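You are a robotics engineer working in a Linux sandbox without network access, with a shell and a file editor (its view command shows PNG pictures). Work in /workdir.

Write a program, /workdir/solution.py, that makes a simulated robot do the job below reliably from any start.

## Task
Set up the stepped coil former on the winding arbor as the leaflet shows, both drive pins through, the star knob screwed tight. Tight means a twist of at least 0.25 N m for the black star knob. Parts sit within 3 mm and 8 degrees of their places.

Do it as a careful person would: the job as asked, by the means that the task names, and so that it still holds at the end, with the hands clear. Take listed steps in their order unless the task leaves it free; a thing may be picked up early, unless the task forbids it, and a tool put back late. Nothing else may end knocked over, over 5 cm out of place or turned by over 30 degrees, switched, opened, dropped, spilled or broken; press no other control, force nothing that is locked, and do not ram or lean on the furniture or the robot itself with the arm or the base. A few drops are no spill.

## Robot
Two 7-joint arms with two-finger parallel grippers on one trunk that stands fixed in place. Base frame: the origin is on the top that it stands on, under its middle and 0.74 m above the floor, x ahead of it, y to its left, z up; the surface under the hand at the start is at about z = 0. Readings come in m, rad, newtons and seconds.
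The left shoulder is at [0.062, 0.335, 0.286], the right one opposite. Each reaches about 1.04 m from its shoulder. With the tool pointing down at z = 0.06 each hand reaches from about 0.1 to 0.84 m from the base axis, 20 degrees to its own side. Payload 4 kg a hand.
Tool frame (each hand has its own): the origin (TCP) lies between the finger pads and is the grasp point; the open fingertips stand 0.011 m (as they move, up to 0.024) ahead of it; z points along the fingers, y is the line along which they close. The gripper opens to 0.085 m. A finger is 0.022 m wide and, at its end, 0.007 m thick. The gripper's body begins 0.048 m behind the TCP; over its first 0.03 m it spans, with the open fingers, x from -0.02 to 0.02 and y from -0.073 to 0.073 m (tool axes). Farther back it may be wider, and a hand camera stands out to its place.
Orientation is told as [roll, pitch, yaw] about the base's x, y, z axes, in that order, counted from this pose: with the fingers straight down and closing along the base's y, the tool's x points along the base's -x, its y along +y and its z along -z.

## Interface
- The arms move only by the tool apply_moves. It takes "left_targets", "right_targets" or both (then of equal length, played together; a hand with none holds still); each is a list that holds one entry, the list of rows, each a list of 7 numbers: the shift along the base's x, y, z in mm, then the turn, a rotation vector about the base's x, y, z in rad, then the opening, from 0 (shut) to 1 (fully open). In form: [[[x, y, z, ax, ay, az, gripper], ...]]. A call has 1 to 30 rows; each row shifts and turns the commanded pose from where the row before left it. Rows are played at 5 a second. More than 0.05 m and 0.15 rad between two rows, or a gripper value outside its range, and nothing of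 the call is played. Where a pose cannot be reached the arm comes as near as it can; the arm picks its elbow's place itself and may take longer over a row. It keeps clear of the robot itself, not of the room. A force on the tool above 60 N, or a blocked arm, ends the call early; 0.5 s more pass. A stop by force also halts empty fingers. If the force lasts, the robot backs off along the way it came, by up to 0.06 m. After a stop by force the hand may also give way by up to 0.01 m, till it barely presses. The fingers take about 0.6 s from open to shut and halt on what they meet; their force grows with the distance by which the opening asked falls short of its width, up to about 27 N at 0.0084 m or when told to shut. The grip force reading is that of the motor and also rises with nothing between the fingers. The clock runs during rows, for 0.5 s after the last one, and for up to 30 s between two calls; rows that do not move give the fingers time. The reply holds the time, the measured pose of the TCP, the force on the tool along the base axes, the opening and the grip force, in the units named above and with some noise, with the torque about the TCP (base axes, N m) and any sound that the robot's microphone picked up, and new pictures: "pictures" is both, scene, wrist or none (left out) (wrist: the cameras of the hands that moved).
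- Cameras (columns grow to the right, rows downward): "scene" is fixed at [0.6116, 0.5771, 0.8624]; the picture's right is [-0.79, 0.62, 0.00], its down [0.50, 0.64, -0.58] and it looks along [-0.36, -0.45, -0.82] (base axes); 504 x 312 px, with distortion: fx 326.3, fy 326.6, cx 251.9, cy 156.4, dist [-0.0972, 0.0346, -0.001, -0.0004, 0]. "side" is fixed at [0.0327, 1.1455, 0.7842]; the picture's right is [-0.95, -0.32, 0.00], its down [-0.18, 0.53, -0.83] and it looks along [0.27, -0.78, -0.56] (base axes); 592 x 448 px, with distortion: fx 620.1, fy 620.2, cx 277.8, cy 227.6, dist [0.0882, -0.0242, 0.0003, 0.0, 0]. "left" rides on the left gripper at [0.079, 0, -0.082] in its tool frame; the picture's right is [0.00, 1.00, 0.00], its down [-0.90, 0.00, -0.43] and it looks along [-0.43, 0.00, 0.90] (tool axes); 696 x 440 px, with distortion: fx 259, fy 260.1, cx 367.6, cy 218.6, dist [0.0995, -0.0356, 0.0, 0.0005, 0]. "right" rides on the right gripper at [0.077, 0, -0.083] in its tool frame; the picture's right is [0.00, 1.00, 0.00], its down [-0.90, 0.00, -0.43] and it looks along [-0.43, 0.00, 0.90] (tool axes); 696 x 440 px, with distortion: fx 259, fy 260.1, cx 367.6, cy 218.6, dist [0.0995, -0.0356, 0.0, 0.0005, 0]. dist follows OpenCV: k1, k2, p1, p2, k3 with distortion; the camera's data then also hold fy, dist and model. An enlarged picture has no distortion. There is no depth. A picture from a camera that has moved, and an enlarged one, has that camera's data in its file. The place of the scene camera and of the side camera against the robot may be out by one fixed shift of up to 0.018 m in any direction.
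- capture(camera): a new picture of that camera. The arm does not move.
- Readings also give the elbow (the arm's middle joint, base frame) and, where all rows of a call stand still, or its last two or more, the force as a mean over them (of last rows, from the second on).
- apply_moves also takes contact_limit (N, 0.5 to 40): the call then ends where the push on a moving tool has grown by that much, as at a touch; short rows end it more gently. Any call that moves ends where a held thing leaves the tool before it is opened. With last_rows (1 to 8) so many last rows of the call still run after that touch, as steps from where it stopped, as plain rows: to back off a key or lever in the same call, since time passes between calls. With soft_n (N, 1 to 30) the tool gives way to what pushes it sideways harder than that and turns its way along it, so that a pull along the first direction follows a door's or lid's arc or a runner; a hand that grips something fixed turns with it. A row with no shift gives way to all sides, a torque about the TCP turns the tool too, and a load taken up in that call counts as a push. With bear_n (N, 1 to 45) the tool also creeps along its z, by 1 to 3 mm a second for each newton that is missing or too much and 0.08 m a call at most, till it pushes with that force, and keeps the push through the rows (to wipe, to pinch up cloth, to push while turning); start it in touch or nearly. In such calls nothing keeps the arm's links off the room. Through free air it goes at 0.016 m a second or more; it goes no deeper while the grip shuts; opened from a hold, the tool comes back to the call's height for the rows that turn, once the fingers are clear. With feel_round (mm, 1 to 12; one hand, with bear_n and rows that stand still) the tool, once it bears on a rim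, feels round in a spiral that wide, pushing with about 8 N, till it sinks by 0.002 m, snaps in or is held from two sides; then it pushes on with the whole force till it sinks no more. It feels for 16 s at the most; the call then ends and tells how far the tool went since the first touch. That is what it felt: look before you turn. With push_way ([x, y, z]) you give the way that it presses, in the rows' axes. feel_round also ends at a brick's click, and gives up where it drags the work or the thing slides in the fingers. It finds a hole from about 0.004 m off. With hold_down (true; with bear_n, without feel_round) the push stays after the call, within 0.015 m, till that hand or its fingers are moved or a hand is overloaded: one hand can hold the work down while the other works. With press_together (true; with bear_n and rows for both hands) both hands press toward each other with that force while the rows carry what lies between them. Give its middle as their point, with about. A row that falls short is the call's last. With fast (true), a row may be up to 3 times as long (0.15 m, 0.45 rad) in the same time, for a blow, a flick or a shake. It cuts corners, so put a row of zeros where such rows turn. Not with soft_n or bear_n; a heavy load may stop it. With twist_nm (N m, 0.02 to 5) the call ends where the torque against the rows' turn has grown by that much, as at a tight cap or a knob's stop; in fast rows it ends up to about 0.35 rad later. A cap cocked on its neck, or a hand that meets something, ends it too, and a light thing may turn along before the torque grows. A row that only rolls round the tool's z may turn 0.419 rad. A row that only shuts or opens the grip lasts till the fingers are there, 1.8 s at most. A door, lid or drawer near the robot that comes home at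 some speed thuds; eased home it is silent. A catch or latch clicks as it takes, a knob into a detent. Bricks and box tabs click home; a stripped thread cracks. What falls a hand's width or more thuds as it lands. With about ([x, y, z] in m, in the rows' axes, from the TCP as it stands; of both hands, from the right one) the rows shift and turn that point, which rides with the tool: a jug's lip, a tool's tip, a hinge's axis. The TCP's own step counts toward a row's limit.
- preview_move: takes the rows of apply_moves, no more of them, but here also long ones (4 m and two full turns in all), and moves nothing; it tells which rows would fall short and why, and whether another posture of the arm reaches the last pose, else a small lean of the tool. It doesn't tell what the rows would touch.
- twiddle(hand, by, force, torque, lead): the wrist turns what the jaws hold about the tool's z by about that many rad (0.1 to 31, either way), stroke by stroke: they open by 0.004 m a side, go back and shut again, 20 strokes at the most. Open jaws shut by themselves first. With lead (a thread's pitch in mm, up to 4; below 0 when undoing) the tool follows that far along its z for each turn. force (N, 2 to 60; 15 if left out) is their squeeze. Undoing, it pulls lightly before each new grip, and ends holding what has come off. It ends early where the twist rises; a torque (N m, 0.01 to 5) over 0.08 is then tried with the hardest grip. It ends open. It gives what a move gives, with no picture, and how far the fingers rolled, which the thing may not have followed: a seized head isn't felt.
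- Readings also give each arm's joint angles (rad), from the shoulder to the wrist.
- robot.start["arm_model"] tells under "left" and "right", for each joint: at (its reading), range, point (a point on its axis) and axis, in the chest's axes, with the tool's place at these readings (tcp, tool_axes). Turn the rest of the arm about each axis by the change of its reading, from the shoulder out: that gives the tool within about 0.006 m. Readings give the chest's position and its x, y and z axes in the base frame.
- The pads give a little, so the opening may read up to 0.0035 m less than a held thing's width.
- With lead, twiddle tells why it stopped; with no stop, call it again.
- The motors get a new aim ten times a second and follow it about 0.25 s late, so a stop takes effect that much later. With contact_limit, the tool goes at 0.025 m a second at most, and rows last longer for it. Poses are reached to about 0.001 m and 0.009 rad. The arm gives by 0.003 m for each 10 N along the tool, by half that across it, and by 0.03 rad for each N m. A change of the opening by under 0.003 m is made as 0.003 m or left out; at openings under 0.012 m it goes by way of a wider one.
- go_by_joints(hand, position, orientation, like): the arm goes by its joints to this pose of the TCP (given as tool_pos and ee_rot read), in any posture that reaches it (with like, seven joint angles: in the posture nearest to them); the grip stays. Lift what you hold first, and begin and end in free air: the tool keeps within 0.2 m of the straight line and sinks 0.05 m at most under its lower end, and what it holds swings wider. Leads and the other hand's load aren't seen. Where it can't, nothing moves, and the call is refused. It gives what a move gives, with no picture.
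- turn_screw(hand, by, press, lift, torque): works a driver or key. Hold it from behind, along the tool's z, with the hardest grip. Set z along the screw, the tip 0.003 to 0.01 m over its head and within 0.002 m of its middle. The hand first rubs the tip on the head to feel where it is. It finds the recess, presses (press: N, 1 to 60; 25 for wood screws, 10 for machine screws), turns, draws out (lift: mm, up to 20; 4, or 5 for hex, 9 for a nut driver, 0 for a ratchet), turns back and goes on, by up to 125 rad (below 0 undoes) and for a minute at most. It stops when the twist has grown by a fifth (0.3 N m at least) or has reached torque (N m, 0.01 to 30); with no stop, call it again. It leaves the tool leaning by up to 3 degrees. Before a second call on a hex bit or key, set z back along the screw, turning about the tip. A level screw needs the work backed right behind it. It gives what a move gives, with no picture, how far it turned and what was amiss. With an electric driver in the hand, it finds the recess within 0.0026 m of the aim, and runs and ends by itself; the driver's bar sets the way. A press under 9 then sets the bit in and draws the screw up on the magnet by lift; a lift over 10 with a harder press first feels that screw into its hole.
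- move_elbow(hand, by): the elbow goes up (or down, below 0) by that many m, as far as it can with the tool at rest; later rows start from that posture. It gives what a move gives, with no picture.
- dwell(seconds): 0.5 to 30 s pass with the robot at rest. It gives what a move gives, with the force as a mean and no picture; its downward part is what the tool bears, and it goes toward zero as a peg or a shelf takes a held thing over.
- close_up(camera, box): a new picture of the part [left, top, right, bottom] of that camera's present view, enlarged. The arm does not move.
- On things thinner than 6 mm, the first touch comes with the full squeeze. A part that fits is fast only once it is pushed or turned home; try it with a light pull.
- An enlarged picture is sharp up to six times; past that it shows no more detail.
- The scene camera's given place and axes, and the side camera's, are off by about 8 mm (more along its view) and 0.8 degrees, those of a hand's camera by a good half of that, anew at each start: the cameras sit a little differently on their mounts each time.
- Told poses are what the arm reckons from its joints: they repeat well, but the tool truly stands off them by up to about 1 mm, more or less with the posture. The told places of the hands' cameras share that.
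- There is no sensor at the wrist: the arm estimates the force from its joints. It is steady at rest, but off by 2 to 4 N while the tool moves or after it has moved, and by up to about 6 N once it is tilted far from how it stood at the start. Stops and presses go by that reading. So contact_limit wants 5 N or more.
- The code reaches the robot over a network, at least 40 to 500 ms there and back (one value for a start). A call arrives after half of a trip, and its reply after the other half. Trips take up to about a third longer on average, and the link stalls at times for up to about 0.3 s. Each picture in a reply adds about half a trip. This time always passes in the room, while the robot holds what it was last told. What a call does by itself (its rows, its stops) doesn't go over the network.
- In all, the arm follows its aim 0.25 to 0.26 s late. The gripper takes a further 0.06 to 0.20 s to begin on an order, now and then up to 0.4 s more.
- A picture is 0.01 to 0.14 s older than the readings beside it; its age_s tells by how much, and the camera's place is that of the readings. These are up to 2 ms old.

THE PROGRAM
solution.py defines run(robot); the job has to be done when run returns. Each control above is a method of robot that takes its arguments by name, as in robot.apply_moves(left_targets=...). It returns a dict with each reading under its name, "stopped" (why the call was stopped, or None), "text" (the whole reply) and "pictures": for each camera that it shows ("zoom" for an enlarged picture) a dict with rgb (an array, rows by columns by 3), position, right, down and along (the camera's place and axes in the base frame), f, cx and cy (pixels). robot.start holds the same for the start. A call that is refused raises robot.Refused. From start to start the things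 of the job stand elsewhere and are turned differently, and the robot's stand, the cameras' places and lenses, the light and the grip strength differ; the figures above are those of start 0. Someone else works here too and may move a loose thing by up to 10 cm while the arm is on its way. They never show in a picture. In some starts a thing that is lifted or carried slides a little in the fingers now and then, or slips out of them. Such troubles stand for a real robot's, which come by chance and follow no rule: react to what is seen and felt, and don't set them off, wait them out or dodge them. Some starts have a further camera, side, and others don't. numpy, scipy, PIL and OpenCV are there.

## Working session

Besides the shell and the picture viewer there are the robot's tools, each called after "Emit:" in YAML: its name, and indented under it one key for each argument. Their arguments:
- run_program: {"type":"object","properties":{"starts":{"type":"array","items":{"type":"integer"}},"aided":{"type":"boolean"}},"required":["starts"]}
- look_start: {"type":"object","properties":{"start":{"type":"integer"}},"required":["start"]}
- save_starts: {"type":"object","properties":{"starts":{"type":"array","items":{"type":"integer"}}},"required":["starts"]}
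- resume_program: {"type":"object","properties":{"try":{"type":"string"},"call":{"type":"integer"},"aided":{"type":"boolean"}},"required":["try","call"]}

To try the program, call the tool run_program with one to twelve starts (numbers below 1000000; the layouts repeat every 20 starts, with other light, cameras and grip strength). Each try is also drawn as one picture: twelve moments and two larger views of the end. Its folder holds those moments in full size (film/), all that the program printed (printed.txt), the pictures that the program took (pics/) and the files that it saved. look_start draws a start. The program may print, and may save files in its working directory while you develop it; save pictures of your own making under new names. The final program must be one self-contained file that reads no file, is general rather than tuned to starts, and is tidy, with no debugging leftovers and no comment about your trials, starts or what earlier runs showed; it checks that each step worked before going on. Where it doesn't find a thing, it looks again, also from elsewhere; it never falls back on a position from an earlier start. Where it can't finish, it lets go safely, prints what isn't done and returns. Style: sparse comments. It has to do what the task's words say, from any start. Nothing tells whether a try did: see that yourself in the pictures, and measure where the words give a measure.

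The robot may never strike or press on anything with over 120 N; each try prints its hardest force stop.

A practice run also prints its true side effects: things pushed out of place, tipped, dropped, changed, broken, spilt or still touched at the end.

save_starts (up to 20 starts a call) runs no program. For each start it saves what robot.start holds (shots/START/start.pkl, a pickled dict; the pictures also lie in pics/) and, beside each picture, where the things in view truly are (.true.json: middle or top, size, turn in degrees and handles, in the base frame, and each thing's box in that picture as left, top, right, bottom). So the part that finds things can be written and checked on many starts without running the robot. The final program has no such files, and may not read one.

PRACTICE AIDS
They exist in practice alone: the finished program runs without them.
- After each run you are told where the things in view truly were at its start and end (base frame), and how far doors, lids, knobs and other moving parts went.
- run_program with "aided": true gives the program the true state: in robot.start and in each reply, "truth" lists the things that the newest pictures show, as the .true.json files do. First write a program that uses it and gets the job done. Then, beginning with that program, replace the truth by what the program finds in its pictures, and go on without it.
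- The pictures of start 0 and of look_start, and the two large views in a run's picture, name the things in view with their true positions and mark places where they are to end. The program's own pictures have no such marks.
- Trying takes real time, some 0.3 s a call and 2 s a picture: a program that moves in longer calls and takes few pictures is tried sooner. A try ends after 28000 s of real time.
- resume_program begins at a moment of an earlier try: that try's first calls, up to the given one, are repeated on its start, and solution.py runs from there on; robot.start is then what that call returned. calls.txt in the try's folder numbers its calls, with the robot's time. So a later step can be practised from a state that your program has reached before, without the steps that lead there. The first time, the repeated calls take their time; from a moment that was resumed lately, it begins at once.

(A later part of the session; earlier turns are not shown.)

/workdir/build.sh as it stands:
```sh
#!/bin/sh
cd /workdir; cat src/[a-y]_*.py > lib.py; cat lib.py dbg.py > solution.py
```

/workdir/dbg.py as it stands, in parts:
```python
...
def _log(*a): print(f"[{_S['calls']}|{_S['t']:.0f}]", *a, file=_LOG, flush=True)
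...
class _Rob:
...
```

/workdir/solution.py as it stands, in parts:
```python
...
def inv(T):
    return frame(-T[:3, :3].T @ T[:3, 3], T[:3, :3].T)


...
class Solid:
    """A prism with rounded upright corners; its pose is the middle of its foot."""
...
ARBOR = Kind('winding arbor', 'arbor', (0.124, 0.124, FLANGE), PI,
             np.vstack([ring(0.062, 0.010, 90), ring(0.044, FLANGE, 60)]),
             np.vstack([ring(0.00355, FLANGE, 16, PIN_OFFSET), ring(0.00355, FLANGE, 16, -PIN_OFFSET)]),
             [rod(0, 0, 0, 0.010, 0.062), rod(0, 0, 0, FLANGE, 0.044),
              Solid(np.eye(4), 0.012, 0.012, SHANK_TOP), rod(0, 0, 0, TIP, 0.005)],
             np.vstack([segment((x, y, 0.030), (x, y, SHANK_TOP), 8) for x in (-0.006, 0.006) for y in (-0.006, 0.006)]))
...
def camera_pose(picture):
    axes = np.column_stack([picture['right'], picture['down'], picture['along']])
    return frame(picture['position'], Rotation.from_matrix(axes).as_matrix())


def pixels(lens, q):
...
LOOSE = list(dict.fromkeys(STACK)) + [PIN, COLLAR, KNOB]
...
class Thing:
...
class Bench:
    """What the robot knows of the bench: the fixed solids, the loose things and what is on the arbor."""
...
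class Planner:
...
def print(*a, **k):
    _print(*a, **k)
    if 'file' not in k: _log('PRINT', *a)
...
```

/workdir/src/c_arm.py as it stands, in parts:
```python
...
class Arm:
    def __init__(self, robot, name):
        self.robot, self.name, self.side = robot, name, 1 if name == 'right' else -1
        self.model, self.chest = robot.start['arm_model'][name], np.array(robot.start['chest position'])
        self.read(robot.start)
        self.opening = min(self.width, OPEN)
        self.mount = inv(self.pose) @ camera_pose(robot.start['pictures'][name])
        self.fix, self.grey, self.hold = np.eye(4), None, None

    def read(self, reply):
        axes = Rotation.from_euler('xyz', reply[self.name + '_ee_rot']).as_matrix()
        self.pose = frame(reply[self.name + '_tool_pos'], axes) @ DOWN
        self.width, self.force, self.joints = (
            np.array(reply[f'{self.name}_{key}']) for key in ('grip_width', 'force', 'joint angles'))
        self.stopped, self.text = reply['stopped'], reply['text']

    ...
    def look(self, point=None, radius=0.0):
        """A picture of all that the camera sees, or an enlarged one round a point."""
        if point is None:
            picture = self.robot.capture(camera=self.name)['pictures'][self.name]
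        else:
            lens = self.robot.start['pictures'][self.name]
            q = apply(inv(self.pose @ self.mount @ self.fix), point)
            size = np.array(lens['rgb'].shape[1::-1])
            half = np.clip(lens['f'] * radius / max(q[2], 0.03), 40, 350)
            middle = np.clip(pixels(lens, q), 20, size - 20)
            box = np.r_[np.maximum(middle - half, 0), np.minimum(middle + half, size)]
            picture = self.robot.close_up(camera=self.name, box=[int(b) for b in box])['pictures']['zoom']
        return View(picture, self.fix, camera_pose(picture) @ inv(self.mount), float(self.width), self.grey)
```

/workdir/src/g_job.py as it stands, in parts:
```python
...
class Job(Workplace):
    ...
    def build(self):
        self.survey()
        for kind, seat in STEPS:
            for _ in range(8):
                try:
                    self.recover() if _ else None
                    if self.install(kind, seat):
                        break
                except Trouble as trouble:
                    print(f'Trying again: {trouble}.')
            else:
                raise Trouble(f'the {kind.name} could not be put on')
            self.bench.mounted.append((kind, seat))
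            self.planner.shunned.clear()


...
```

Emit:
run_program:
  starts: [22,23,24,28]
  aided: true

```text
start 22: the program ran to its end; ended at 825 s after 429 calls; force stops 0; side effects: none; picture: runs/016_start22/film.png
truly, at the start (base frame, m): large cheek plate middle [0.231, 0.207, 0.019], turned -103.0 degrees; large former block middle [0.273, -0.25, 0.007], turned -137.0 degrees; large cheek plate middle [0.35, 0.328, 0.019], turned -103.0 degrees; medium former block middle [0.078, -0.223, 0.007], turned 79.0 degrees; medium cheek plate middle [0.262, 0.348, 0.019], turned -103.0 degrees; small former block middle [0.34, -0.386, 0.007], turned 84.0 degrees; small cheek plate middle [0.319, 0.188, 0.019], turned -103.0 degrees; red-headed drive pin middle [0.4, -0.163, 0.046], turned -90.0 degrees; red-headed drive pin middle [0.4, -0.207, 0.046], turned -90.0 degrees; brass collar middle [0.349, -0.169, 0.008], turned 96.0 degrees; black star knob middle [0.405, -0.384, 0.012], turned 62.0 degrees; coil former leaflet middle [0.554, 0.084, 0.133], turned -83.0 degrees; small blue-ended wire reel middle [0.645, 0.42, 0.031], turned -90.0 degrees; winding arbor middle [0.32, -0.01, 0.058], turned -90.0 degrees; small black-ended wire reel middle [0.66, 0.52, 0.04], turned -90.0 degrees; ribbed plywood board middle [0.291, 0.268, 0.008], turned -103.0 degrees
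truly, at the end (base frame, m): large cheek plate middle [0.32, -0.01, 0.024], turned -91.0 degrees; large former block middle [0.32, -0.01, 0.034], turned -92.0 degrees; large cheek plate middle [0.32, -0.01, 0.043], turned 88.0 degrees; medium former block middle [0.32, -0.01, 0.053], turned 88.0 degrees; medium cheek plate middle [0.32, -0.01, 0.062], turned -91.0 degrees; small former block middle [0.32, -0.01, 0.072], turned -91.0 degrees; small cheek plate middle [0.32, -0.01, 0.081], turned -92.0 degrees; red-headed drive pin middle [0.32, 0.011, 0.056], turned -32.0 degrees; red-headed drive pin middle [0.319, -0.032, 0.056], turned -30.0 degrees; brass collar middle [0.319, -0.01, 0.092], turned -172.0 degrees; black star knob middle [0.32, -0.01, 0.112], turned 156.0 degrees
The coil former is set up and the knob is tight.

start 23: the program ran to its end; ended at 861 s after 458 calls; force stops 0; side effects: none; picture: runs/016_start23/film.png
truly, at the start (base frame, m): large cheek plate middle [0.225, 0.102, 0.019], turned -81.0 degrees; large former block middle [0.383, -0.444, 0.007], turned 19.0 degrees; large cheek plate middle [0.292, 0.259, 0.019], turned -81.0 degrees; medium former block middle [0.263, -0.349, 0.007], turned -6.0 degrees; medium cheek plate middle [0.203, 0.245, 0.019], turned -81.0 degrees; small former block middle [0.243, -0.55, 0.007], turned -113.0 degrees; small cheek plate middle [0.314, 0.116, 0.019], turned -81.0 degrees; red-headed drive pin middle [0.401, -0.263, 0.046], turned -90.0 degrees; red-headed drive pin middle [0.4, -0.307, 0.046], turned -90.0 degrees; brass collar middle [0.344, -0.321, 0.008], turned 111.0 degrees; black star knob middle [0.187, -0.179, 0.012], turned 163.0 degrees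; coil former leaflet middle [0.537, 0.012, 0.133], turned -91.0 degrees; winding arbor middle [0.32, -0.11, 0.058], turned -90.0 degrees; ribbed plywood board middle [0.259, 0.181, 0.008], turned -81.0 degrees; small blue-ended wire reel middle [0.645, 0.32, 0.031], turned -90.0 degrees
truly, at the end (base frame, m): large cheek plate middle [0.32, -0.11, 0.024], turned -90.0 degrees; large former block middle [0.32, -0.11, 0.034], turned 89.0 degrees; large cheek plate middle [0.32, -0.11, 0.043], turned -91.0 degrees; medium former block middle [0.32, -0.11, 0.053], turned 89.0 degrees; medium cheek plate middle [0.32, -0.11, 0.062], turned -90.0 degrees; small former block middle [0.32, -0.11, 0.072], turned 90.0 degrees; small cheek plate middle [0.32, -0.11, 0.081], turned -90.0 degrees; red-headed drive pin middle [0.32, -0.089, 0.056], turned -1.0 degrees; red-headed drive pin middle [0.32, -0.131, 0.056], turned 1.0 degrees; brass collar middle [0.32, -0.11, 0.092], turned -147.0 degrees; black star knob middle [0.32, -0.11, 0.112], turned -140.0 degrees
Trying again: the brass collar slipped out of the fingers.
Trying again: the brass collar slipped out of the fingers.
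The coil former is set up and the knob is tight.

start 24: the program ran to its end; ended at 1007 s after 438 calls; force stops 0; side effects: none; picture: runs/016_start24/film.png
truly, at the start (base frame, m): large cheek plate middle [0.347, 0.267, 0.019], turned -92.0 degrees; large former block middle [0.442, -0.251, 0.007], turned 138.0 degrees; large cheek plate middle [0.442, 0.408, 0.019], turned -92.0 degrees; medium former block middle [0.217, -0.077, 0.007], turned -94.0 degrees; medium cheek plate middle [0.352, 0.411, 0.019], turned -92.0 degrees; small former block middle [0.312, -0.156, 0.007], turned 26.0 degrees; small cheek plate middle [0.437, 0.264, 0.019], turned -92.0 degrees; red-headed drive pin middle [0.451, -0.113, 0.046], turned -90.0 degrees; red-headed drive pin middle [0.45, -0.157, 0.046], turned -90.0 degrees; brass collar middle [0.329, -0.4, 0.008], turned -44.0 degrees; black star knob middle [0.166, -0.28, 0.012], turned 94.0 degrees; winding arbor middle [0.37, 0.04, 0.058], turned -90.0 degrees; coil former leaflet middle [0.638, -0.065, 0.133], turned -90.0 degrees; ribbed plywood board middle [0.395, 0.338, 0.008], turned -92.0 degrees; small blue-ended wire reel middle [0.695, 0.47, 0.031], turned -90.0 degrees
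truly, at the end (base frame, m): large cheek plate middle [0.37, 0.04, 0.024], turned -91.0 degrees; large former block middle [0.37, 0.04, 0.034], turned -90.0 degrees; large cheek plate middle [0.37, 0.04, 0.043], turned 90.0 degrees; medium former block middle [0.37, 0.04, 0.053], turned -90.0 degrees; medium cheek plate middle [0.37, 0.04, 0.062], turned 90.0 degrees; small former block middle [0.37, 0.04, 0.072], turned 91.0 degrees; small cheek plate middle [0.37, 0.04, 0.081], turned -89.0 degrees; red-headed drive pin middle [0.37, 0.061, 0.056], turned -27.0 degrees; red-headed drive pin middle [0.371, 0.019, 0.056], turned -33.0 degrees; brass collar middle [0.371, 0.04, 0.092], turned 45.0 degrees; black star knob middle [0.37, 0.04, 0.112], turned 112.0 degrees
Trying again: the small former block is no longer where it was.
The coil former is set up and the knob is tight.

start 28: the program ran to its end; ended at 399 s after 182 calls; force stops 0; side effects: none; picture: runs/016_start28/film.png
truly, at the start (base frame, m): large cheek plate middle [0.306, 0.234, 0.019], turned -101.0 degrees; large former block middle [0.477, -0.339, 0.007], turned -14.0 degrees; large cheek plate middle [0.423, 0.357, 0.019], turned -101.0 degrees; medium former block middle [0.498, -0.121, 0.007], turned 93.0 degrees; medium cheek plate middle [0.334, 0.375, 0.019], turned -101.0 degrees; small former block middle [0.324, -0.158, 0.007], turned 14.0 degrees; small cheek plate middle [0.394, 0.216, 0.019], turned -101.0 degrees; red-headed drive pin middle [0.45, -0.113, 0.046], turned -90.0 degrees; red-headed drive pin middle [0.45, -0.157, 0.046], turned -90.0 degrees; brass collar middle [0.316, -0.227, 0.008], turned -4.0 degrees; black star knob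 middle [0.367, -0.352, 0.012], turned -140.0 degrees; ribbed plywood board middle [0.364, 0.295, 0.008], turned -101.0 degrees; winding arbor middle [0.37, 0.04, 0.058], turned -90.0 degrees; coil former leaflet middle [0.649, -0.023, 0.133], turned -89.0 degrees; small blue-ended wire reel middle [0.695, 0.47, 0.031], turned -90.0 degrees; small black-ended wire reel middle [0.71, 0.57, 0.04], turned -90.0 degrees
truly, at the end (base frame, m): large cheek plate middle [0.37, 0.04, 0.025], turned -90.0 degrees; large former block middle [0.37, 0.04, 0.034], turned 90.0 degrees; large cheek plate middle [0.37, 0.04, 0.044], turned 91.0 degrees; medium former block middle [0.498, -0.121, 0.007], turned 93.0 degrees; medium cheek plate middle [0.334, 0.375, 0.019], turned -101.0 degrees; small former block middle [0.324, -0.158, 0.007], turned 14.0 degrees; small cheek plate middle [0.394, 0.216, 0.019], turned -101.0 degrees; red-headed drive pin middle [0.45, -0.113, 0.046], turned -90.0 degrees; red-headed drive pin middle [0.45, -0.157, 0.046], turned -90.0 degrees; brass collar middle [0.316, -0.227, 0.008], turned -4.0 degrees; black star knob middle [0.367, -0.352, 0.012], turned -140.0 degrees
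Trying again: the hands cannot get at the large cheek plate.
Trying again: the hands cannot get at the medium former block.
Trying again: the hands cannot get at the medium former block.
Trying again: the hands cannot get at the medium former block.
Trying again: the hands cannot get at the medium former block.
Trying again: the hands cannot get at the medium former block.
Trying again: the hands cannot get at the medium former block.
Trying again: the hands cannot get at the medium former block.
Trying again: the hands cannot get at the medium former block.
Not done: the medium former block could not be put on.
```

```bash
cd /workdir/runs; grep -h -A1 "feel\|  call \|REFUSED" 016_start2[2348]/log.txt | grep -v "look\|^--\|twiddle" | cut -c1-260 | head -50; echo; grep -B8 -A6 "PRINT Try" 016_start24/log.txt | cut -c1-250;  grep -B2 -A3 "PRINT Try" 016_start23/log.txt | cut -c1-250; grep -B3 -A3 "PRINT Try" 016_start28/log.txt | head -22| cut -c1-250
```

```text
[345|525]   call go_by_joints stopped (right hand): the held thing left the tool; the commanded pose is now the measured one ['heard: thud']
[346|526] PRINT Trying again: the brass collar slipped out of the fingers.
[363|548]   call go_by_joints stopped (right hand): the held thing left the tool; the commanded pose is now the measured one ['heard: thud']
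[364|550] PRINT Trying again: the brass collar slipped out of the fingers.
[158|334]   call apply_moves stopped in row 7 (right hand): the force on the tool changed by as much as was asked; the commanded pose now lies on the row's line, as far along as the tool got []
[159|336] creep right off [-0.5  0.1  3.5] F [-1.8 -0.1  1.4] stopped in row 7 (right hand): the force on the tool changed by as much as was asked; the commanded pose now lies on the row's line, as far along as the tool got cpu 0.0
[160|340]   call apply_moves stopped in row 2 (right hand): it sank and bears again, or is held from two sides; the commanded pose is now the measured one []
[160|340]   feel topped in row 2 (right hand): it sank and bears again, or is held from two sides; the commanded pose is now the measured one

[201|419] is_seated medium cheek plate True cpu 0.0
[201|419] plan small former block [ 313.  -156.8    0. ] y26.3 l0.0 right spin 3.1 tilt 0 off 0 gap 0.020 roll 0 mounts True cpu 0.1
[207|435]   look v040_approach right
[207|435] notice sbl(314,-157,0|1.3) spl(438,265,16|0.0) dpi(451,-158,4|1.0) dpi(452,-115,4|0.0) bco(331,-400,0|0.0) skn(168,-279,0|0.7) cpu 0.2
[207|435] plan small former block [ 313.6 -156.6    0. ] y26.3 l0.0 right spin 3.1 tilt 0 off 0 gap 0.020 roll 0 mounts True cpu 0.1
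[211|441]   look v041_take right
[211|441]     fit measure small former block 0.00 d [0. 0. 0.] [0. 0. 0.] -> [ 313.6 -156.6    0. ] y26.3 l0.0 err [ 89.6 -33.6   0. ] -0.7
[211|441]     fit measure small former block 0.00 d [0. 0. 0.] [0. 0. 0.] -> [ 313.6 -156.6    0. ] y26.3 l0.0 err [ 89.6 -33.6   0. ] -0.7
[211|441] PRINT Trying again: the small former block is no longer where it was.
[214|446]   look v042_recover right
[214|446] notice sbl(226,-123,0|1.2) spl(438,265,16|0.0) dpi(451,-158,4|1.0) dpi(452,-115,4|0.0) bco(331,-400,0|0.0) skn(169,-279,0|0.7) cpu 0.3
[214|446] plan small former block [ 226.2 -122.8    0. ] y26.4 l0.0 right spin 3.1 tilt 0 off 0 gap 0.020 roll 0 mounts True cpu 0.1
[218|452]   look v043_approach right
[218|452] notice sbl(226,-123,0|1.3) spl(438,265,16|0.0) dpi(451,-158,4|0.0) dpi(452,-115,4|0.0) bco(331,-400,0|0.0) skn(169,-279,0|0.0) cpu 0.2
[218|452] plan small former block [ 225.6 -123.1    0. ] y26.3 l0.0 right spin 3.1 tilt 0 off 0 gap 0.020 roll 0 mounts True cpu 0.1
[341|518] creep right off [-0.4 -0.3 -0.1] F [ 0.5 -1.9  0.3] None cpu 0.0
[345|525]   call go_by_joints stopped (right hand): the held thing left the tool; the commanded pose is now the measured one ['heard: thud']
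[346|526] PRINT Trying again: the brass collar slipped out of the fingers.
[348|528]   look v065_recover right
[348|528] notice bco(345,-264,0|1.5) skn(189,-178,0|0.9) cpu 0.1
[348|528] plan brass collar [ 345.1 -264.1    0. ] y0.0 l0.0 right spin 3.1 tilt 0 off 0 gap 0.020 roll 0 mounts True cpu 0.1
--
[359|541] creep right off [-0.4 -0.5 -0.6] F [-0.3 -1.3 -0.4] None cpu 0.0
[363|548]   call go_by_joints stopped (right hand): the held thing left the tool; the commanded pose is now the measured one ['heard: thud']
[364|550] PRINT Trying again: the brass collar slipped out of the fingers.
[366|551]   look v068_recover right
[366|551] notice bco(342,-242,0|1.3) skn(190,-179,0|0.0) cpu 0.1
[366|551] plan brass collar [ 341.8 -242.5    0. ] y0.0 l0.0 right spin 3.7 tilt 0 off 0 gap 0.020 roll 0 mounts True cpu 0.1
[96|190] is_seated large former block True cpu 0.0
[101|205]   look v022_look_at left
[101|205] notice lpl(422,357,16|0.9) mbl(498,-119,0|0.0) mpl(334,375,16|1.0) sbl(323,-158,0|0.0) spl(394,216,16|0.8) dpi(449,-156,4|0.0) dpi(451,-112,4|0.0) bco(316,-227,0|0.0) skn(368,-353,0|0.0) cpu 1.9
[101|205] PRINT Trying again: the hands cannot get at the large cheek plate.
[103|208]   look v023_recover left
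[103|208] notice lpl(422,357,16|0.9) mbl(498,-119,0|0.0) mpl(334,375,16|1.0) sbl(323,-158,0|0.0) spl(394,216,16|0.9) dpi(449,-156,4|0.0) dpi(451,-112,4|0.0) bco(316,-227,0|0.0) skn(368,-353,0|0.0) cpu 2.4
[103|208] plan large cheek plate [422.3 357.1  16. ] y78.5 l0.0 left spin 3.1 tilt 0.42 off 0 gap 0.020 roll 0 mounts True cpu 0.2
--
[143|292] notice mbl(498,-121,0|1.6) mpl(333,375,16|0.0) sbl(323,-158,0|0.0) spl(394,216,16|0.0) dpi(451,-157,4|1.1) dpi(451,-114,4|1.1) bco(316,-227,0|0.0) skn(368,-353,0|0.0) cpu 0.5
[146|308]   look v031_look_at right
[146|308] notice mbl(498,-120,0|1.4) mpl(333,375,16|0.0) sbl(323,-158,0|0.0) spl(394,216,16|0.0) dpi(451,-157,4|1.0) dpi(451,-114,4|1.0) bco(316,-227,0|0.0) skn(368,-353,0|0.0) cpu 0.5
[146|308] PRINT Trying again: the hands cannot get at the medium former block.
[148|310]   look v032_recover right
[148|310] notice mbl(498,-120,0|1.4) mpl(333,375,16|0.0) sbl(325,-159,0|1.3) spl(394,216,16|0.0) dpi(451,-157,4|1.0) dpi(451,-114,4|0.9) bco(318,-227,0|0.6) skn(368,-353,0|0.0) cpu 0.7
[151|320]   look v033_look_at right
[151|320] notice mbl(498,-120,0|1.5) mpl(333,375,16|0.0) sbl(325,-159,0|0.0) spl(394,216,16|0.0) dpi(451,-157,4|1.0) dpi(451,-114,4|1.0) bco(318,-227,0|0.0) skn(368,-353,0|0.0) cpu 0.5
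[151|320] PRINT Trying again: the hands cannot get at the medium former block.
[153|322]   look v034_recover right
[153|322] notice mbl(498,-120,0|1.4) mpl(333,375,16|0.0) sbl(325,-159,0|1.3) spl(394,216,16|0.0) dpi(451,-157,4|1.0) dpi(451,-114,4|0.9) bco(318,-228,0|0.7) skn(368,-353,0|0.0) cpu 0.8
[156|333]   look v035_look_at right
[156|333] notice mbl(498,-120,0|1.4) mpl(333,375,16|0.0) sbl(325,-159,0|0.0) spl(394,216,16|0.0) dpi(451,-157,4|1.0) dpi(451,-114,4|1.0) bco(318,-228,0|0.0) skn(368,-353,0|0.0) cpu 0.6
[156|333] PRINT Trying again: the hands cannot get at the medium former block.
```

```bash
cd /workdir && python - <<'E'
p='src/c_arm.py'; s=open(p).read()
s=s.replace('''        self.mount = inv(self.pose) @ camera_pose(robot.start['pictures'][name])
''','''        self.lens = robot.start['pictures'][name]
        self.mount = inv(self.pose) @ camera_pose(self.lens)
''')
s=s.replace('''            lens = self.robot.start['pictures'][self.name]
''','').replace("lens['rgb'].shape[1::-1]","self.lens['rgb'].shape[1::-1]").replace("np.clip(lens['f'] * radius","np.clip(self.lens['f'] * radius").replace("np.clip(pixels(lens, q)","np.clip(pixels(self.lens, q)")
open(p,'w').write(s)
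E
cat > exp5.py <<'E'

np.set_printoptions(precision=4,suppress=True)
def run(robot):
    r=robot.go_by_joints(hand='right',position=[.498,-.121,.2],orientation=[0,0,0],like=[.45,.6,0,1.4,0,1,2.9])
    def mv(rows,**k):
        r=robot.apply_moves(right_targets=[rows],pictures='wrist',**k)
        print(r['right_tool_pos'],r['right_force'],r['stopped'],[(t['centre'],t['yaw']) for t in r['truth'] if 'medium former' in t['name']]); return r
    mv([[0,0,-155/6,0,0,0,0]]*6+[[0]*7]*2)
    mv([[0,0,-2,0,0,0,0]]*5,contact_limit=6)
    mv([[0]*7]*6+[[0,3,0,0,0,0,0]]*20+[[0]*7],bear_n=8)
    mv([[0,0,10,0,0,0,0]]*8)
E
cat src/[a-y]_*.py exp5.py > solution.py; sed -n 144,149p runs/016_start28/calls.txt
```

```text
144 307.3 s go_by_joints
145 308.4 s apply_moves
146 308.6 s capture
147 310.2 s apply_moves
148 310.4 s capture
149 319.5 s go_by_joints
```

Emit:
resume_program:
  try: "016_start28"
  call: 147
  aided: true

```text
start 28: the program ran to its end; ended at 331 s after 5 calls; force stops 0; side effects: none; picture: runs/017_start28/film.png
truly, at the start (base frame, m): large cheek plate middle [0.306, 0.234, 0.019], turned -101.0 degrees; large former block middle [0.477, -0.339, 0.007], turned -14.0 degrees; large cheek plate middle [0.423, 0.357, 0.019], turned -101.0 degrees; medium former block middle [0.498, -0.121, 0.007], turned 93.0 degrees; medium cheek plate middle [0.334, 0.375, 0.019], turned -101.0 degrees; small former block middle [0.324, -0.158, 0.007], turned 14.0 degrees; small cheek plate middle [0.394, 0.216, 0.019], turned -101.0 degrees; red-headed drive pin middle [0.45, -0.113, 0.046], turned -90.0 degrees; red-headed drive pin middle [0.45, -0.157, 0.046], turned -90.0 degrees; brass collar middle [0.316, -0.227, 0.008],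 turned -4.0 degrees; black star knob middle [0.367, -0.352, 0.012], turned -140.0 degrees; ribbed plywood board middle [0.364, 0.295, 0.008], turned -101.0 degrees; winding arbor middle [0.37, 0.04, 0.058], turned -90.0 degrees; coil former leaflet middle [0.649, -0.023, 0.133], turned -89.0 degrees; small blue-ended wire reel middle [0.695, 0.47, 0.031], turned -90.0 degrees; small black-ended wire reel middle [0.71, 0.57, 0.04], turned -90.0 degrees
truly, at the end (base frame, m): large cheek plate middle [0.37, 0.04, 0.025], turned -90.0 degrees; large former block middle [0.37, 0.04, 0.034], turned 90.0 degrees; large cheek plate middle [0.37, 0.04, 0.044], turned 91.0 degrees; medium former block middle [0.494, -0.121, 0.007], turned 89.0 degrees; medium cheek plate middle [0.334, 0.375, 0.019], turned -101.0 degrees; small former block middle [0.324, -0.158, 0.007], turned 14.0 degrees; small cheek plate middle [0.394, 0.216, 0.019], turned -101.0 degrees; red-headed drive pin middle [0.45, -0.113, 0.046], turned -90.0 degrees; red-headed drive pin middle [0.45, -0.157, 0.046], turned -90.0 degrees; brass collar middle [0.316, -0.227, 0.008], turned -4.0 degrees; black star knob middle [0.367, -0.352, 0.012], turned -140.0 degrees; coil former leaflet middle [0.649, -0.023, 0.133], turned -89.0 degrees; winding arbor middle [0.37, 0.04, 0.058], turned -90.0 degrees; small grey-ended wire reel middle [0.71, -0.38, 0.031], turned -90.0 degrees; ribbed plywood board middle [0.364, 0.295, 0.008], turned -101.0 degrees
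[0.4987, -0.1212, 0.0454] [0.4, -1.1, -0.7] None [([0.498, -0.121, 0.007], 93.0)]
[0.4975, -0.1216, 0.0379] [0.5, -0.6, 0.0] stopped in row 5 (right hand): the force on the tool changed by as much as was asked; the commanded pose now lies on the row's line, as far along as the tool got [([0.498, -0.121, 0.007], 93.0)]
[0.4976, -0.0604, 0.0291] [-0.1, -0.1, 0.8] None [([0.494, -0.121, 0.007], 89.0)]
[0.498, -0.0612, 0.1093] [1.1, -1.4, -0.4] None [([0.494, -0.121, 0.007], 89.0)]
```

```bash
cd /workdir && grep "notice" runs/016_start28/log.txt | head -3 | cut -c1-250; cat >> dbg.py <<'E'
import io as _io, base64 as _b64, zlib as _zl
_KINDS = {k.name: k for k in LOOSE + [ARBOR]}
def _dump(job):
    st = dict(arms=[dict(model=a.model, chest=a.chest, mount=a.mount, fix=a.fix, grey=a.grey, lens={**a.lens, 'rgb': np.zeros(a.lens['rgb'].shape, np.uint8)}) for a in job.arms],
              bench={k: v for k, v in vars(job.bench).items() if k not in ('things', 'mounted')},
              things=[(t.kind.name, t.pose, t.score) for t in job.bench.things], mounted=[(k.name, s) for k, s in job.bench.mounted])
    def enc(v): return ('S', v.pose, v.size, v.corner) if isinstance(v, Solid) else [enc(x) for x in v] if isinstance(v, list) else v
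    st['bench'] = {k: enc(v) for k, v in st['bench'].items()}
    open(f"state{_S['calls']:04d}.z", 'wb').write(_zl.compress(_pickle.dumps(st)))
def _restore(robot, blob):
    st = _pickle.loads(_zl.decompress(_b64.b64decode(blob)))
    def dec(v): return Solid(v[1], *v[2], v[3]) if isinstance(v, tuple) and v[0] == 'S' else [dec(x) for x in v] if isinstance(v, list) else v
    r = robot.r.dwell(seconds=0.5); a0 = st['arms']
    robot.start = {**r, 'arm_model': {'right': a0[0]['model'], 'left': a0[1]['model']}, 'chest position': a0[0]['chest'], 'pictures': {'right': a0[0]['lens'], 'left': a0[1]['lens']}}
    def survey(job):
        for a, d in zip(job.arms, a0): vars(a).update(d)
        job.bench = Bench(st['bench']['arbor'], np.eye(4)); vars(job.bench).update({k: dec(v) for k, v in st['bench'].items()})
        job.bench.things = [Thing(_KINDS[n], p, s) for n, p, s in st['things']]; job.bench.mounted = [(_KINDS[n], s) for n, s in st['mounted']]
        job.planner = Planner(job.arms, job.bench)
    Job.survey = survey
_inst, _rec = Job.install, Job.recover
def _i(s, *a): _dump(s); _log('STEP', a[0].name); return _inst(s, *a)
def _r(s, *a): _dump(s); return _rec(s, *a)
Job.install, Job.recover = _i, _r
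def run(robot):
    robot = _Rob(robot)
    if '_RESUME' in globals(): _S['calls'] = _RESUME[0] + 1; _restore(robot, _RESUME[1])
    try: globals().get('_test', _run)(robot)
    except SystemExit: pass
E
cat > res.py <<'E'
import sys,glob,base64,os
# usage: res.py run call [extra.py]  : builds solution.py resuming from the last state at or before call
os.system('sh /workdir/build.sh'); run,call=sys.argv[1],int(sys.argv[2])
f=max(f for f in glob.glob(f'/workdir/runs/{run}/state*.z') if int(f[-6:-2])<=call); print(f)
with open('/workdir/solution.py','a') as o:
    o.write(f"\n_RESUME=({call},{base64.b64encode(open(f,'rb').read())!r})\n")
    for x in sys.argv[3:]: o.write(open(x).read() if x.endswith('.py') else x+'\n')
E
sed -i 's/        for kind, seat in STEPS:/        for kind, seat in STEPS[len(self.bench.mounted):]:/' src/g_job.py; sh build.sh; python -c "import solution"; rm -f log.txt
```

```text
[24|62] notice lpl(306,233,16|0.9) lpl(422,357,16|0.8) lbl(477,-337,0|1.2) mbl(498,-119,0|1.1) mpl(334,374,16|0.7) sbl(323,-158,0|1.3) spl(394,215,16|0.8) dpi(449,-156,4|0.7) dpi(451,-112,4|0.6) bco(316,-227,0|1.2) skn(368,-351,0|0.7) cpu 10.5
[29|85] notice lpl(306,233,16|1.2) lpl(427,362,5|0.3) lbl(477,-337,0|0.0) mbl(498,-119,0|0.0) mpl(334,374,16|0.6) sbl(323,-158,0|0.0) spl(394,215,16|1.1) dpi(449,-156,4|0.0) dpi(451,-112,4|0.0) bco(316,-227,0|0.0) skn(368,-351,0|0.0) cpu 2.5
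[64|141] notice lpl(427,362,5|0.0) lbl(478,-340,0|1.4) mbl(498,-119,0|0.0) mpl(334,374,16|0.0) sbl(323,-158,0|0.0) spl(394,215,16|0.0) dpi(449,-156,4|0.0) dpi(451,-112,4|0.0) bco(316,-227,0|0.0) skn(368,-353,0|1.0) cpu 0.6
```

Emit:
run_program:
  starts: [25,26,27,29,30,31,40]
  aided: true

```text
start 25: the program ran to its end; ended at 896 s after 476 calls; force stops 0; side effects: none; picture: runs/018_start25/film.png
truly, at the start (base frame, m): large cheek plate middle [0.312, 0.057, 0.019], turned -89.0 degrees; large former block middle [0.336, -0.227, 0.007], turned -158.0 degrees; large cheek plate middle [0.399, 0.203, 0.019], turned -89.0 degrees; medium former block middle [0.319, -0.444, 0.007], turned 13.0 degrees; medium cheek plate middle [0.309, 0.201, 0.019], turned -89.0 degrees; small former block middle [0.533, -0.351, 0.007], turned 63.0 degrees; small cheek plate middle [0.402, 0.059, 0.019], turned -89.0 degrees; red-headed drive pin middle [0.45, -0.263, 0.046], turned -90.0 degrees; red-headed drive pin middle [0.45, -0.307, 0.046], turned -90.0 degrees; brass collar middle [0.61, -0.34, 0.008], turned 115.0 degrees; black star knob middle [0.381, -0.341, 0.012], turned -81.0 degrees; coil former leaflet middle [0.626, -0.02, 0.133], turned -97.0 degrees; ribbed plywood board middle [0.356, 0.13, 0.008], turned -89.0 degrees; small blue-ended wire reel middle [0.695, 0.32, 0.031], turned -90.0 degrees; winding arbor middle [0.37, -0.11, 0.058], turned -90.0 degrees; small black-ended wire reel middle [0.71, 0.42, 0.04], turned -90.0 degrees
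truly, at the end (base frame, m): large cheek plate middle [0.37, -0.11, 0.024], turned -91.0 degrees; large cheek plate middle [0.37, -0.11, 0.043], turned -90.0 degrees; medium former block middle [0.37, -0.11, 0.053], turned 90.0 degrees; medium cheek plate middle [0.37, -0.11, 0.062], turned -90.0 degrees; small former block middle [0.37, -0.11, 0.072], turned -90.0 degrees; small cheek plate middle [0.37, -0.11, 0.081], turned -90.0 degrees; red-headed drive pin middle [0.37, -0.089, 0.056], turned 20.0 degrees; red-headed drive pin middle [0.369, -0.131, 0.056], turned 0.0 degrees; brass collar middle [0.37, -0.11, 0.092], turned -171.0 degrees; black star knob middle [0.37, -0.11, 0.112], turned 15.0 degrees
Trying again: the drive pin slipped out of the fingers.
Trying again: the brass collar slipped out of the fingers.
The coil former is set up and the knob is tight.

start 26: the program ran to its end; ended at 563 s after 331 calls; force stops 0; side effects: none; picture: runs/018_start26/film.png
truly, at the start (base frame, m): large cheek plate middle [0.241, 0.202, 0.019], turned -90.0 degrees; large former block middle [0.417, -0.289, 0.007], turned -110.0 degrees; large cheek plate middle [0.332, 0.346, 0.019], turned -90.0 degrees; medium former block middle [0.178, 0.022, 0.007], turned -174.0 degrees; medium cheek plate middle [0.242, 0.346, 0.019], turned -90.0 degrees; small former block middle [0.303, -0.157, 0.007], turned -167.0 degrees; small cheek plate middle [0.331, 0.202, 0.019], turned -90.0 degrees; red-headed drive pin middle [0.451, -0.113, 0.046], turned -90.0 degrees; red-headed drive pin middle [0.45, -0.157, 0.046], turned -90.0 degrees; brass collar middle [0.35, -0.335, 0.008], turned -11.0 degrees; black star knob middle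 [0.264, -0.274, 0.012], turned -19.0 degrees; winding arbor middle [0.37, 0.04, 0.058], turned -90.0 degrees; coil former leaflet middle [0.597, 0.091, 0.133], turned -90.0 degrees; small blue-ended wire reel middle [0.695, 0.47, 0.031], turned -90.0 degrees; ribbed plywood board middle [0.286, 0.274, 0.008], turned -90.0 degrees; small black-ended wire reel middle [0.71, 0.57, 0.04], turned -90.0 degrees
truly, at the end (base frame, m): large cheek plate middle [0.37, 0.04, 0.025], turned -90.0 degrees; large former block middle [0.37, 0.04, 0.034], turned -90.0 degrees; large cheek plate middle [0.37, 0.04, 0.044], turned 90.0 degrees; medium former block middle [0.37, 0.04, 0.053], turned 90.0 degrees; medium cheek plate middle [0.37, 0.04, 0.063], turned -90.0 degrees; small former block middle [0.37, 0.04, 0.072], turned -90.0 degrees; small cheek plate middle [0.383, 0.205, 0.011], turned -90.0 degrees; red-headed drive pin middle [0.451, -0.113, 0.046], turned -90.0 degrees; red-headed drive pin middle [0.45, -0.157, 0.046], turned -90.0 degrees; brass collar middle [0.35, -0.335, 0.008], turned -11.0 degrees; black star knob middle [0.264, -0.274, 0.012], turned -19.0 degrees
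Trying again: the small cheek plate slipped out of the fingers.
Trying again: the small cheek plate is no longer where it was.
Trying again: the small cheek plate is no longer where it was.
Trying again: the small cheek plate is no longer where it was.
Trying again: the small cheek plate is no longer where it was.
Trying again: the small cheek plate is no longer where it was.
Trying again: the small cheek plate is no longer where it was.
Trying again: the small cheek plate is no longer where it was.
Not done: the small cheek plate could not be put on.

start 27: the program ran to its end; ended at 875 s after 449 calls; force stops 0; side effects: none; picture: runs/018_start27/film.png
truly, at the start (base frame, m): large cheek plate middle [0.306, 0.156, 0.019], turned -98.0 degrees; large former block middle [0.36, -0.309, 0.007], turned 132.0 degrees; large cheek plate middle [0.414, 0.287, 0.019], turned -98.0 degrees; medium former block middle [0.164, -0.049, 0.007], turned 30.0 degrees; medium cheek plate middle [0.325, 0.299, 0.019], turned -98.0 degrees; small former block middle [0.249, -0.194, 0.007], turned -148.0 degrees; small cheek plate middle [0.395, 0.144, 0.019], turned -98.0 degrees; red-headed drive pin middle [0.4, -0.163, 0.046], turned -90.0 degrees; red-headed drive pin middle [0.4, -0.207, 0.046], turned -90.0 degrees; brass collar middle [0.125, -0.24, 0.008], turned 166.0 degrees; black star knob middle [0.489, -0.319, 0.012], turned -101.0 degrees; coil former leaflet middle [0.601, 0.085, 0.133], turned -88.0 degrees; ribbed plywood board middle [0.36, 0.222, 0.008], turned -98.0 degrees; winding arbor middle [0.32, -0.01, 0.058], turned -90.0 degrees; small blue-ended wire reel middle [0.645, 0.42, 0.031], turned -90.0 degrees
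truly, at the end (base frame, m): large cheek plate middle [0.32, -0.01, 0.024], turned -90.0 degrees; large former block middle [0.32, -0.01, 0.034], turned -91.0 degrees; large cheek plate middle [0.32, -0.01, 0.043], turned 89.0 degrees; medium former block middle [0.32, -0.01, 0.053], turned 89.0 degrees; medium cheek plate middle [0.32, -0.01, 0.062], turned 89.0 degrees; small former block middle [0.32, -0.01, 0.072], turned -90.0 degrees; small cheek plate middle [0.32, -0.01, 0.081], turned -90.0 degrees; red-headed drive pin middle [0.32, 0.011, 0.056], turned -63.0 degrees; red-headed drive pin middle [0.32, -0.03, 0.056], turned -29.0 degrees; brass collar middle [0.32, -0.01, 0.092], turned 76.0 degrees; black star knob middle [0.32, -0.01, 0.112], turned -17.0 degrees
The coil former is set up and the knob is tight.

start 29: the program ran to its end; ended at 739 s after 278 calls; force stops 0; side effects: none; picture: runs/018_start29/film.png
truly, at the start (base frame, m): large cheek plate middle [0.257, 0.145, 0.019], turned -84.0 degrees; large former block middle [0.318, -0.267, 0.007], turned 44.0 degrees; large cheek plate middle [0.33, 0.298, 0.019], turned -84.0 degrees; medium former block middle [0.378, -0.448, 0.007], turned 170.0 degrees; medium cheek plate middle [0.241, 0.288, 0.019], turned -84.0 degrees; small former block middle [0.093, -0.161, 0.007], turned -18.0 degrees; small cheek plate middle [0.347, 0.155, 0.019], turned -84.0 degrees; red-headed drive pin middle [0.4, -0.163, 0.046], turned -90.0 degrees; red-headed drive pin middle [0.4, -0.207, 0.046], turned -90.0 degrees; brass collar middle [0.413, -0.004, 0.008], turned -166.0 degrees; black star knob middle [0.358, -0.376, 0.012], turned 152.0 degrees; winding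 arbor middle [0.32, -0.01, 0.058], turned -90.0 degrees; ribbed plywood board middle [0.294, 0.221, 0.008], turned -84.0 degrees; small blue-ended wire reel middle [0.645, 0.42, 0.031], turned -90.0 degrees; coil former leaflet middle [0.605, 0.002, 0.133], turned -84.0 degrees; small black-ended wire reel middle [0.66, 0.52, 0.04], turned -90.0 degrees
truly, at the end (base frame, m): large cheek plate middle [0.32, -0.01, 0.025], turned -90.0 degrees; large former block middle [0.32, -0.01, 0.034], turned 90.0 degrees; large cheek plate middle [0.32, -0.01, 0.044], turned -90.0 degrees; medium former block middle [0.437, -0.23, 0.018], turned -77.0 degrees; medium cheek plate middle [0.241, 0.288, 0.019], turned -84.0 degrees; small former block middle [0.093, -0.161, 0.007], turned -18.0 degrees; small cheek plate middle [0.347, 0.155, 0.019], turned -84.0 degrees; red-headed drive pin middle [0.4, -0.163, 0.046], turned -90.0 degrees; red-headed drive pin middle [0.4, -0.207, 0.046], turned -90.0 degrees; brass collar middle [0.413, -0.004, 0.008], turned -166.0 degrees; black star knob middle [0.358, -0.376, 0.012], turned 152.0 degrees
Trying again: the medium former block is no longer where it was.
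Trying again: the medium former block slipped out of the fingers.
Trying again: no medium former block is to be seen.
Trying again: no medium former block is to be seen.
Trying again: no medium former block is to be seen.
Trying again: no medium former block is to be seen.
Trying again: no medium former block is to be seen.
Trying again: no medium former block is to be seen.
Not done: the medium former block could not be put on.

start 30: the program ran to its end; ended at 1041 s after 476 calls; force stops 0; side effects: none; picture: runs/018_start30/film.png
truly, at the start (base frame, m): large cheek plate middle [0.317, 0.159, 0.019], turned -109.0 degrees; large former block middle [0.185, -0.316, 0.007], turned -116.0 degrees; large cheek plate middle [0.449, 0.266, 0.019], turned -109.0 degrees; medium former block middle [0.224, -0.092, 0.007], turned 125.0 degrees; medium cheek plate middle [0.364, 0.295, 0.019], turned -109.0 degrees; small former block middle [0.52, -0.386, 0.007], turned -144.0 degrees; small cheek plate middle [0.402, 0.13, 0.019], turned -109.0 degrees; red-headed drive pin middle [0.45, -0.213, 0.046], turned -90.0 degrees; red-headed drive pin middle [0.45, -0.257, 0.046], turned -90.0 degrees; brass collar middle [0.305, -0.402, 0.008], turned -145.0 degrees; black star knob middle [0.479, -0.138, 0.012], turned -46.0 degrees; winding arbor middle [0.37, -0.06, 0.058], turned -90.0 degrees; coil former leaflet middle [0.651, 0.005, 0.133], turned -84.0 degrees; small blue-ended wire reel middle [0.695, 0.37, 0.031], turned -90.0 degrees; small black-ended wire reel middle [0.71, 0.47, 0.04], turned -90.0 degrees; ribbed plywood board middle [0.383, 0.213, 0.008], turned -109.0 degrees
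truly, at the end (base frame, m): large cheek plate middle [0.37, -0.06, 0.024], turned -90.0 degrees; large former block middle [0.37, -0.06, 0.034], turned -91.0 degrees; large cheek plate middle [0.37, -0.06, 0.043], turned 89.0 degrees; medium former block middle [0.37, -0.06, 0.053], turned 89.0 degrees; medium cheek plate middle [0.37, -0.06, 0.062], turned 89.0 degrees; small former block middle [0.37, -0.06, 0.072], turned -91.0 degrees; small cheek plate middle [0.37, -0.06, 0.081], turned -91.0 degrees; red-headed drive pin middle [0.37, -0.04, 0.056], turned 0.0 degrees; red-headed drive pin middle [0.369, -0.081, 0.056], turned 0.0 degrees; brass collar middle [0.37, -0.061, 0.092], turned -25.0 degrees; black star knob middle [0.37, -0.06, 0.112], turned 34.0 degrees
Trying again: the large cheek plate slipped out of the fingers.
Trying again: the medium former block is no longer where it was.
The coil former is set up and the knob is tight.

start 31: the program ran to its end; ended at 865 s after 429 calls; force stops 0; side effects: none; picture: runs/018_start31/film.png
truly, at the start (base frame, m): large cheek plate middle [0.355, 0.233, 0.019], turned -64.0 degrees; large former block middle [0.386, -0.357, 0.007], turned -97.0 degrees; large cheek plate middle [0.373, 0.402, 0.019], turned -64.0 degrees; medium former block middle [0.296, -0.108, 0.007], turned 121.0 degrees; medium cheek plate middle [0.292, 0.362, 0.019], turned -64.0 degrees; small former block middle [0.482, -0.021, 0.007], turned -73.0 degrees; small cheek plate middle [0.436, 0.272, 0.019], turned -64.0 degrees; red-headed drive pin middle [0.45, -0.113, 0.046], turned -90.0 degrees; red-headed drive pin middle [0.45, -0.157, 0.046], turned -90.0 degrees; brass collar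 middle [0.195, -0.085, 0.008], turned 54.0 degrees; black star knob middle [0.207, -0.319, 0.012], turned -137.0 degrees; coil former leaflet middle [0.649, -0.038, 0.133], turned -83.0 degrees; winding arbor middle [0.37, 0.04, 0.058], turned -90.0 degrees; small black-ended wire reel middle [0.71, 0.57, 0.04], turned -90.0 degrees; small blue-ended wire reel middle [0.695, 0.47, 0.031], turned -90.0 degrees; ribbed plywood board middle [0.364, 0.317, 0.008], turned -64.0 degrees
truly, at the end (base frame, m): large cheek plate middle [0.37, 0.04, 0.024], turned -89.0 degrees; large former block middle [0.37, 0.04, 0.034], turned -90.0 degrees; large cheek plate middle [0.37, 0.04, 0.043], turned -90.0 degrees; medium former block middle [0.37, 0.04, 0.053], turned 90.0 degrees; medium cheek plate middle [0.37, 0.04, 0.062], turned 90.0 degrees; small former block middle [0.37, 0.04, 0.072], turned -90.0 degrees; small cheek plate middle [0.37, 0.04, 0.081], turned -89.0 degrees; red-headed drive pin middle [0.37, 0.061, 0.056], turned -27.0 degrees; red-headed drive pin middle [0.37, 0.018, 0.056], turned -32.0 degrees; brass collar middle [0.37, 0.04, 0.092], turned 83.0 degrees; black star knob middle [0.37, 0.04, 0.112], turned -61.0 degrees
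The coil former is set up and the knob is tight.

start 40: the program ran to its end; ended at 1032 s after 447 calls; force stops 0; side effects: none; picture: runs/018_start40/film.png
truly, at the start (base frame, m): large cheek plate middle [0.272, 0.289, 0.019], turned -98.0 degrees; large former block middle [0.396, -0.366, 0.007], turned 13.0 degrees; large cheek plate middle [0.382, 0.419, 0.019], turned -98.0 degrees; medium former block middle [0.459, 0.095, 0.007], turned 86.0 degrees; medium cheek plate middle [0.293, 0.432, 0.019], turned -98.0 degrees; small former block middle [0.098, -0.048, 0.007], turned 48.0 degrees; small cheek plate middle [0.361, 0.276, 0.019], turned -98.0 degrees; red-headed drive pin middle [0.4, -0.063, 0.046], turned -90.0 degrees; red-headed drive pin middle [0.4, -0.107, 0.046], turned -90.0 degrees; brass collar middle [0.18, 0.191, 0.008], turned 162.0 degrees; black star knob middle [0.074, -0.204, 0.012], turned 130.0 degrees; winding arbor middle [0.32, 0.09, 0.058], turned -90.0 degrees; coil former leaflet middle [0.608, 0.044, 0.133], turned -95.0 degrees; ribbed plywood board middle [0.327, 0.354, 0.008], turned -98.0 degrees; small blue-ended wire reel middle [0.645, 0.52, 0.031], turned -90.0 degrees; small black-ended wire reel middle [0.66, 0.62, 0.04], turned -90.0 degrees
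truly, at the end (base frame, m): large cheek plate middle [0.32, 0.09, 0.024], turned -91.0 degrees; large former block middle [0.32, 0.09, 0.034], turned 89.0 degrees; large cheek plate middle [0.32, 0.09, 0.043], turned 89.0 degrees; medium former block middle [0.32, 0.09, 0.053], turned 89.0 degrees; medium cheek plate middle [0.32, 0.09, 0.062], turned 88.0 degrees; small former block middle [0.32, 0.09, 0.072], turned 88.0 degrees; small cheek plate middle [0.32, 0.09, 0.081], turned -91.0 degrees; red-headed drive pin middle [0.32, 0.111, 0.056], turned -118.0 degrees; red-headed drive pin middle [0.319, 0.07, 0.056], turned -32.0 degrees; brass collar middle [0.32, 0.09, 0.092], turned 164.0 degrees; black star knob middle [0.32, 0.09, 0.112], turned 12.0 degrees
Trying again: the left arm cannot get there: it found no way there; nothing moved.
The coil former is set up and the knob is tight.
```

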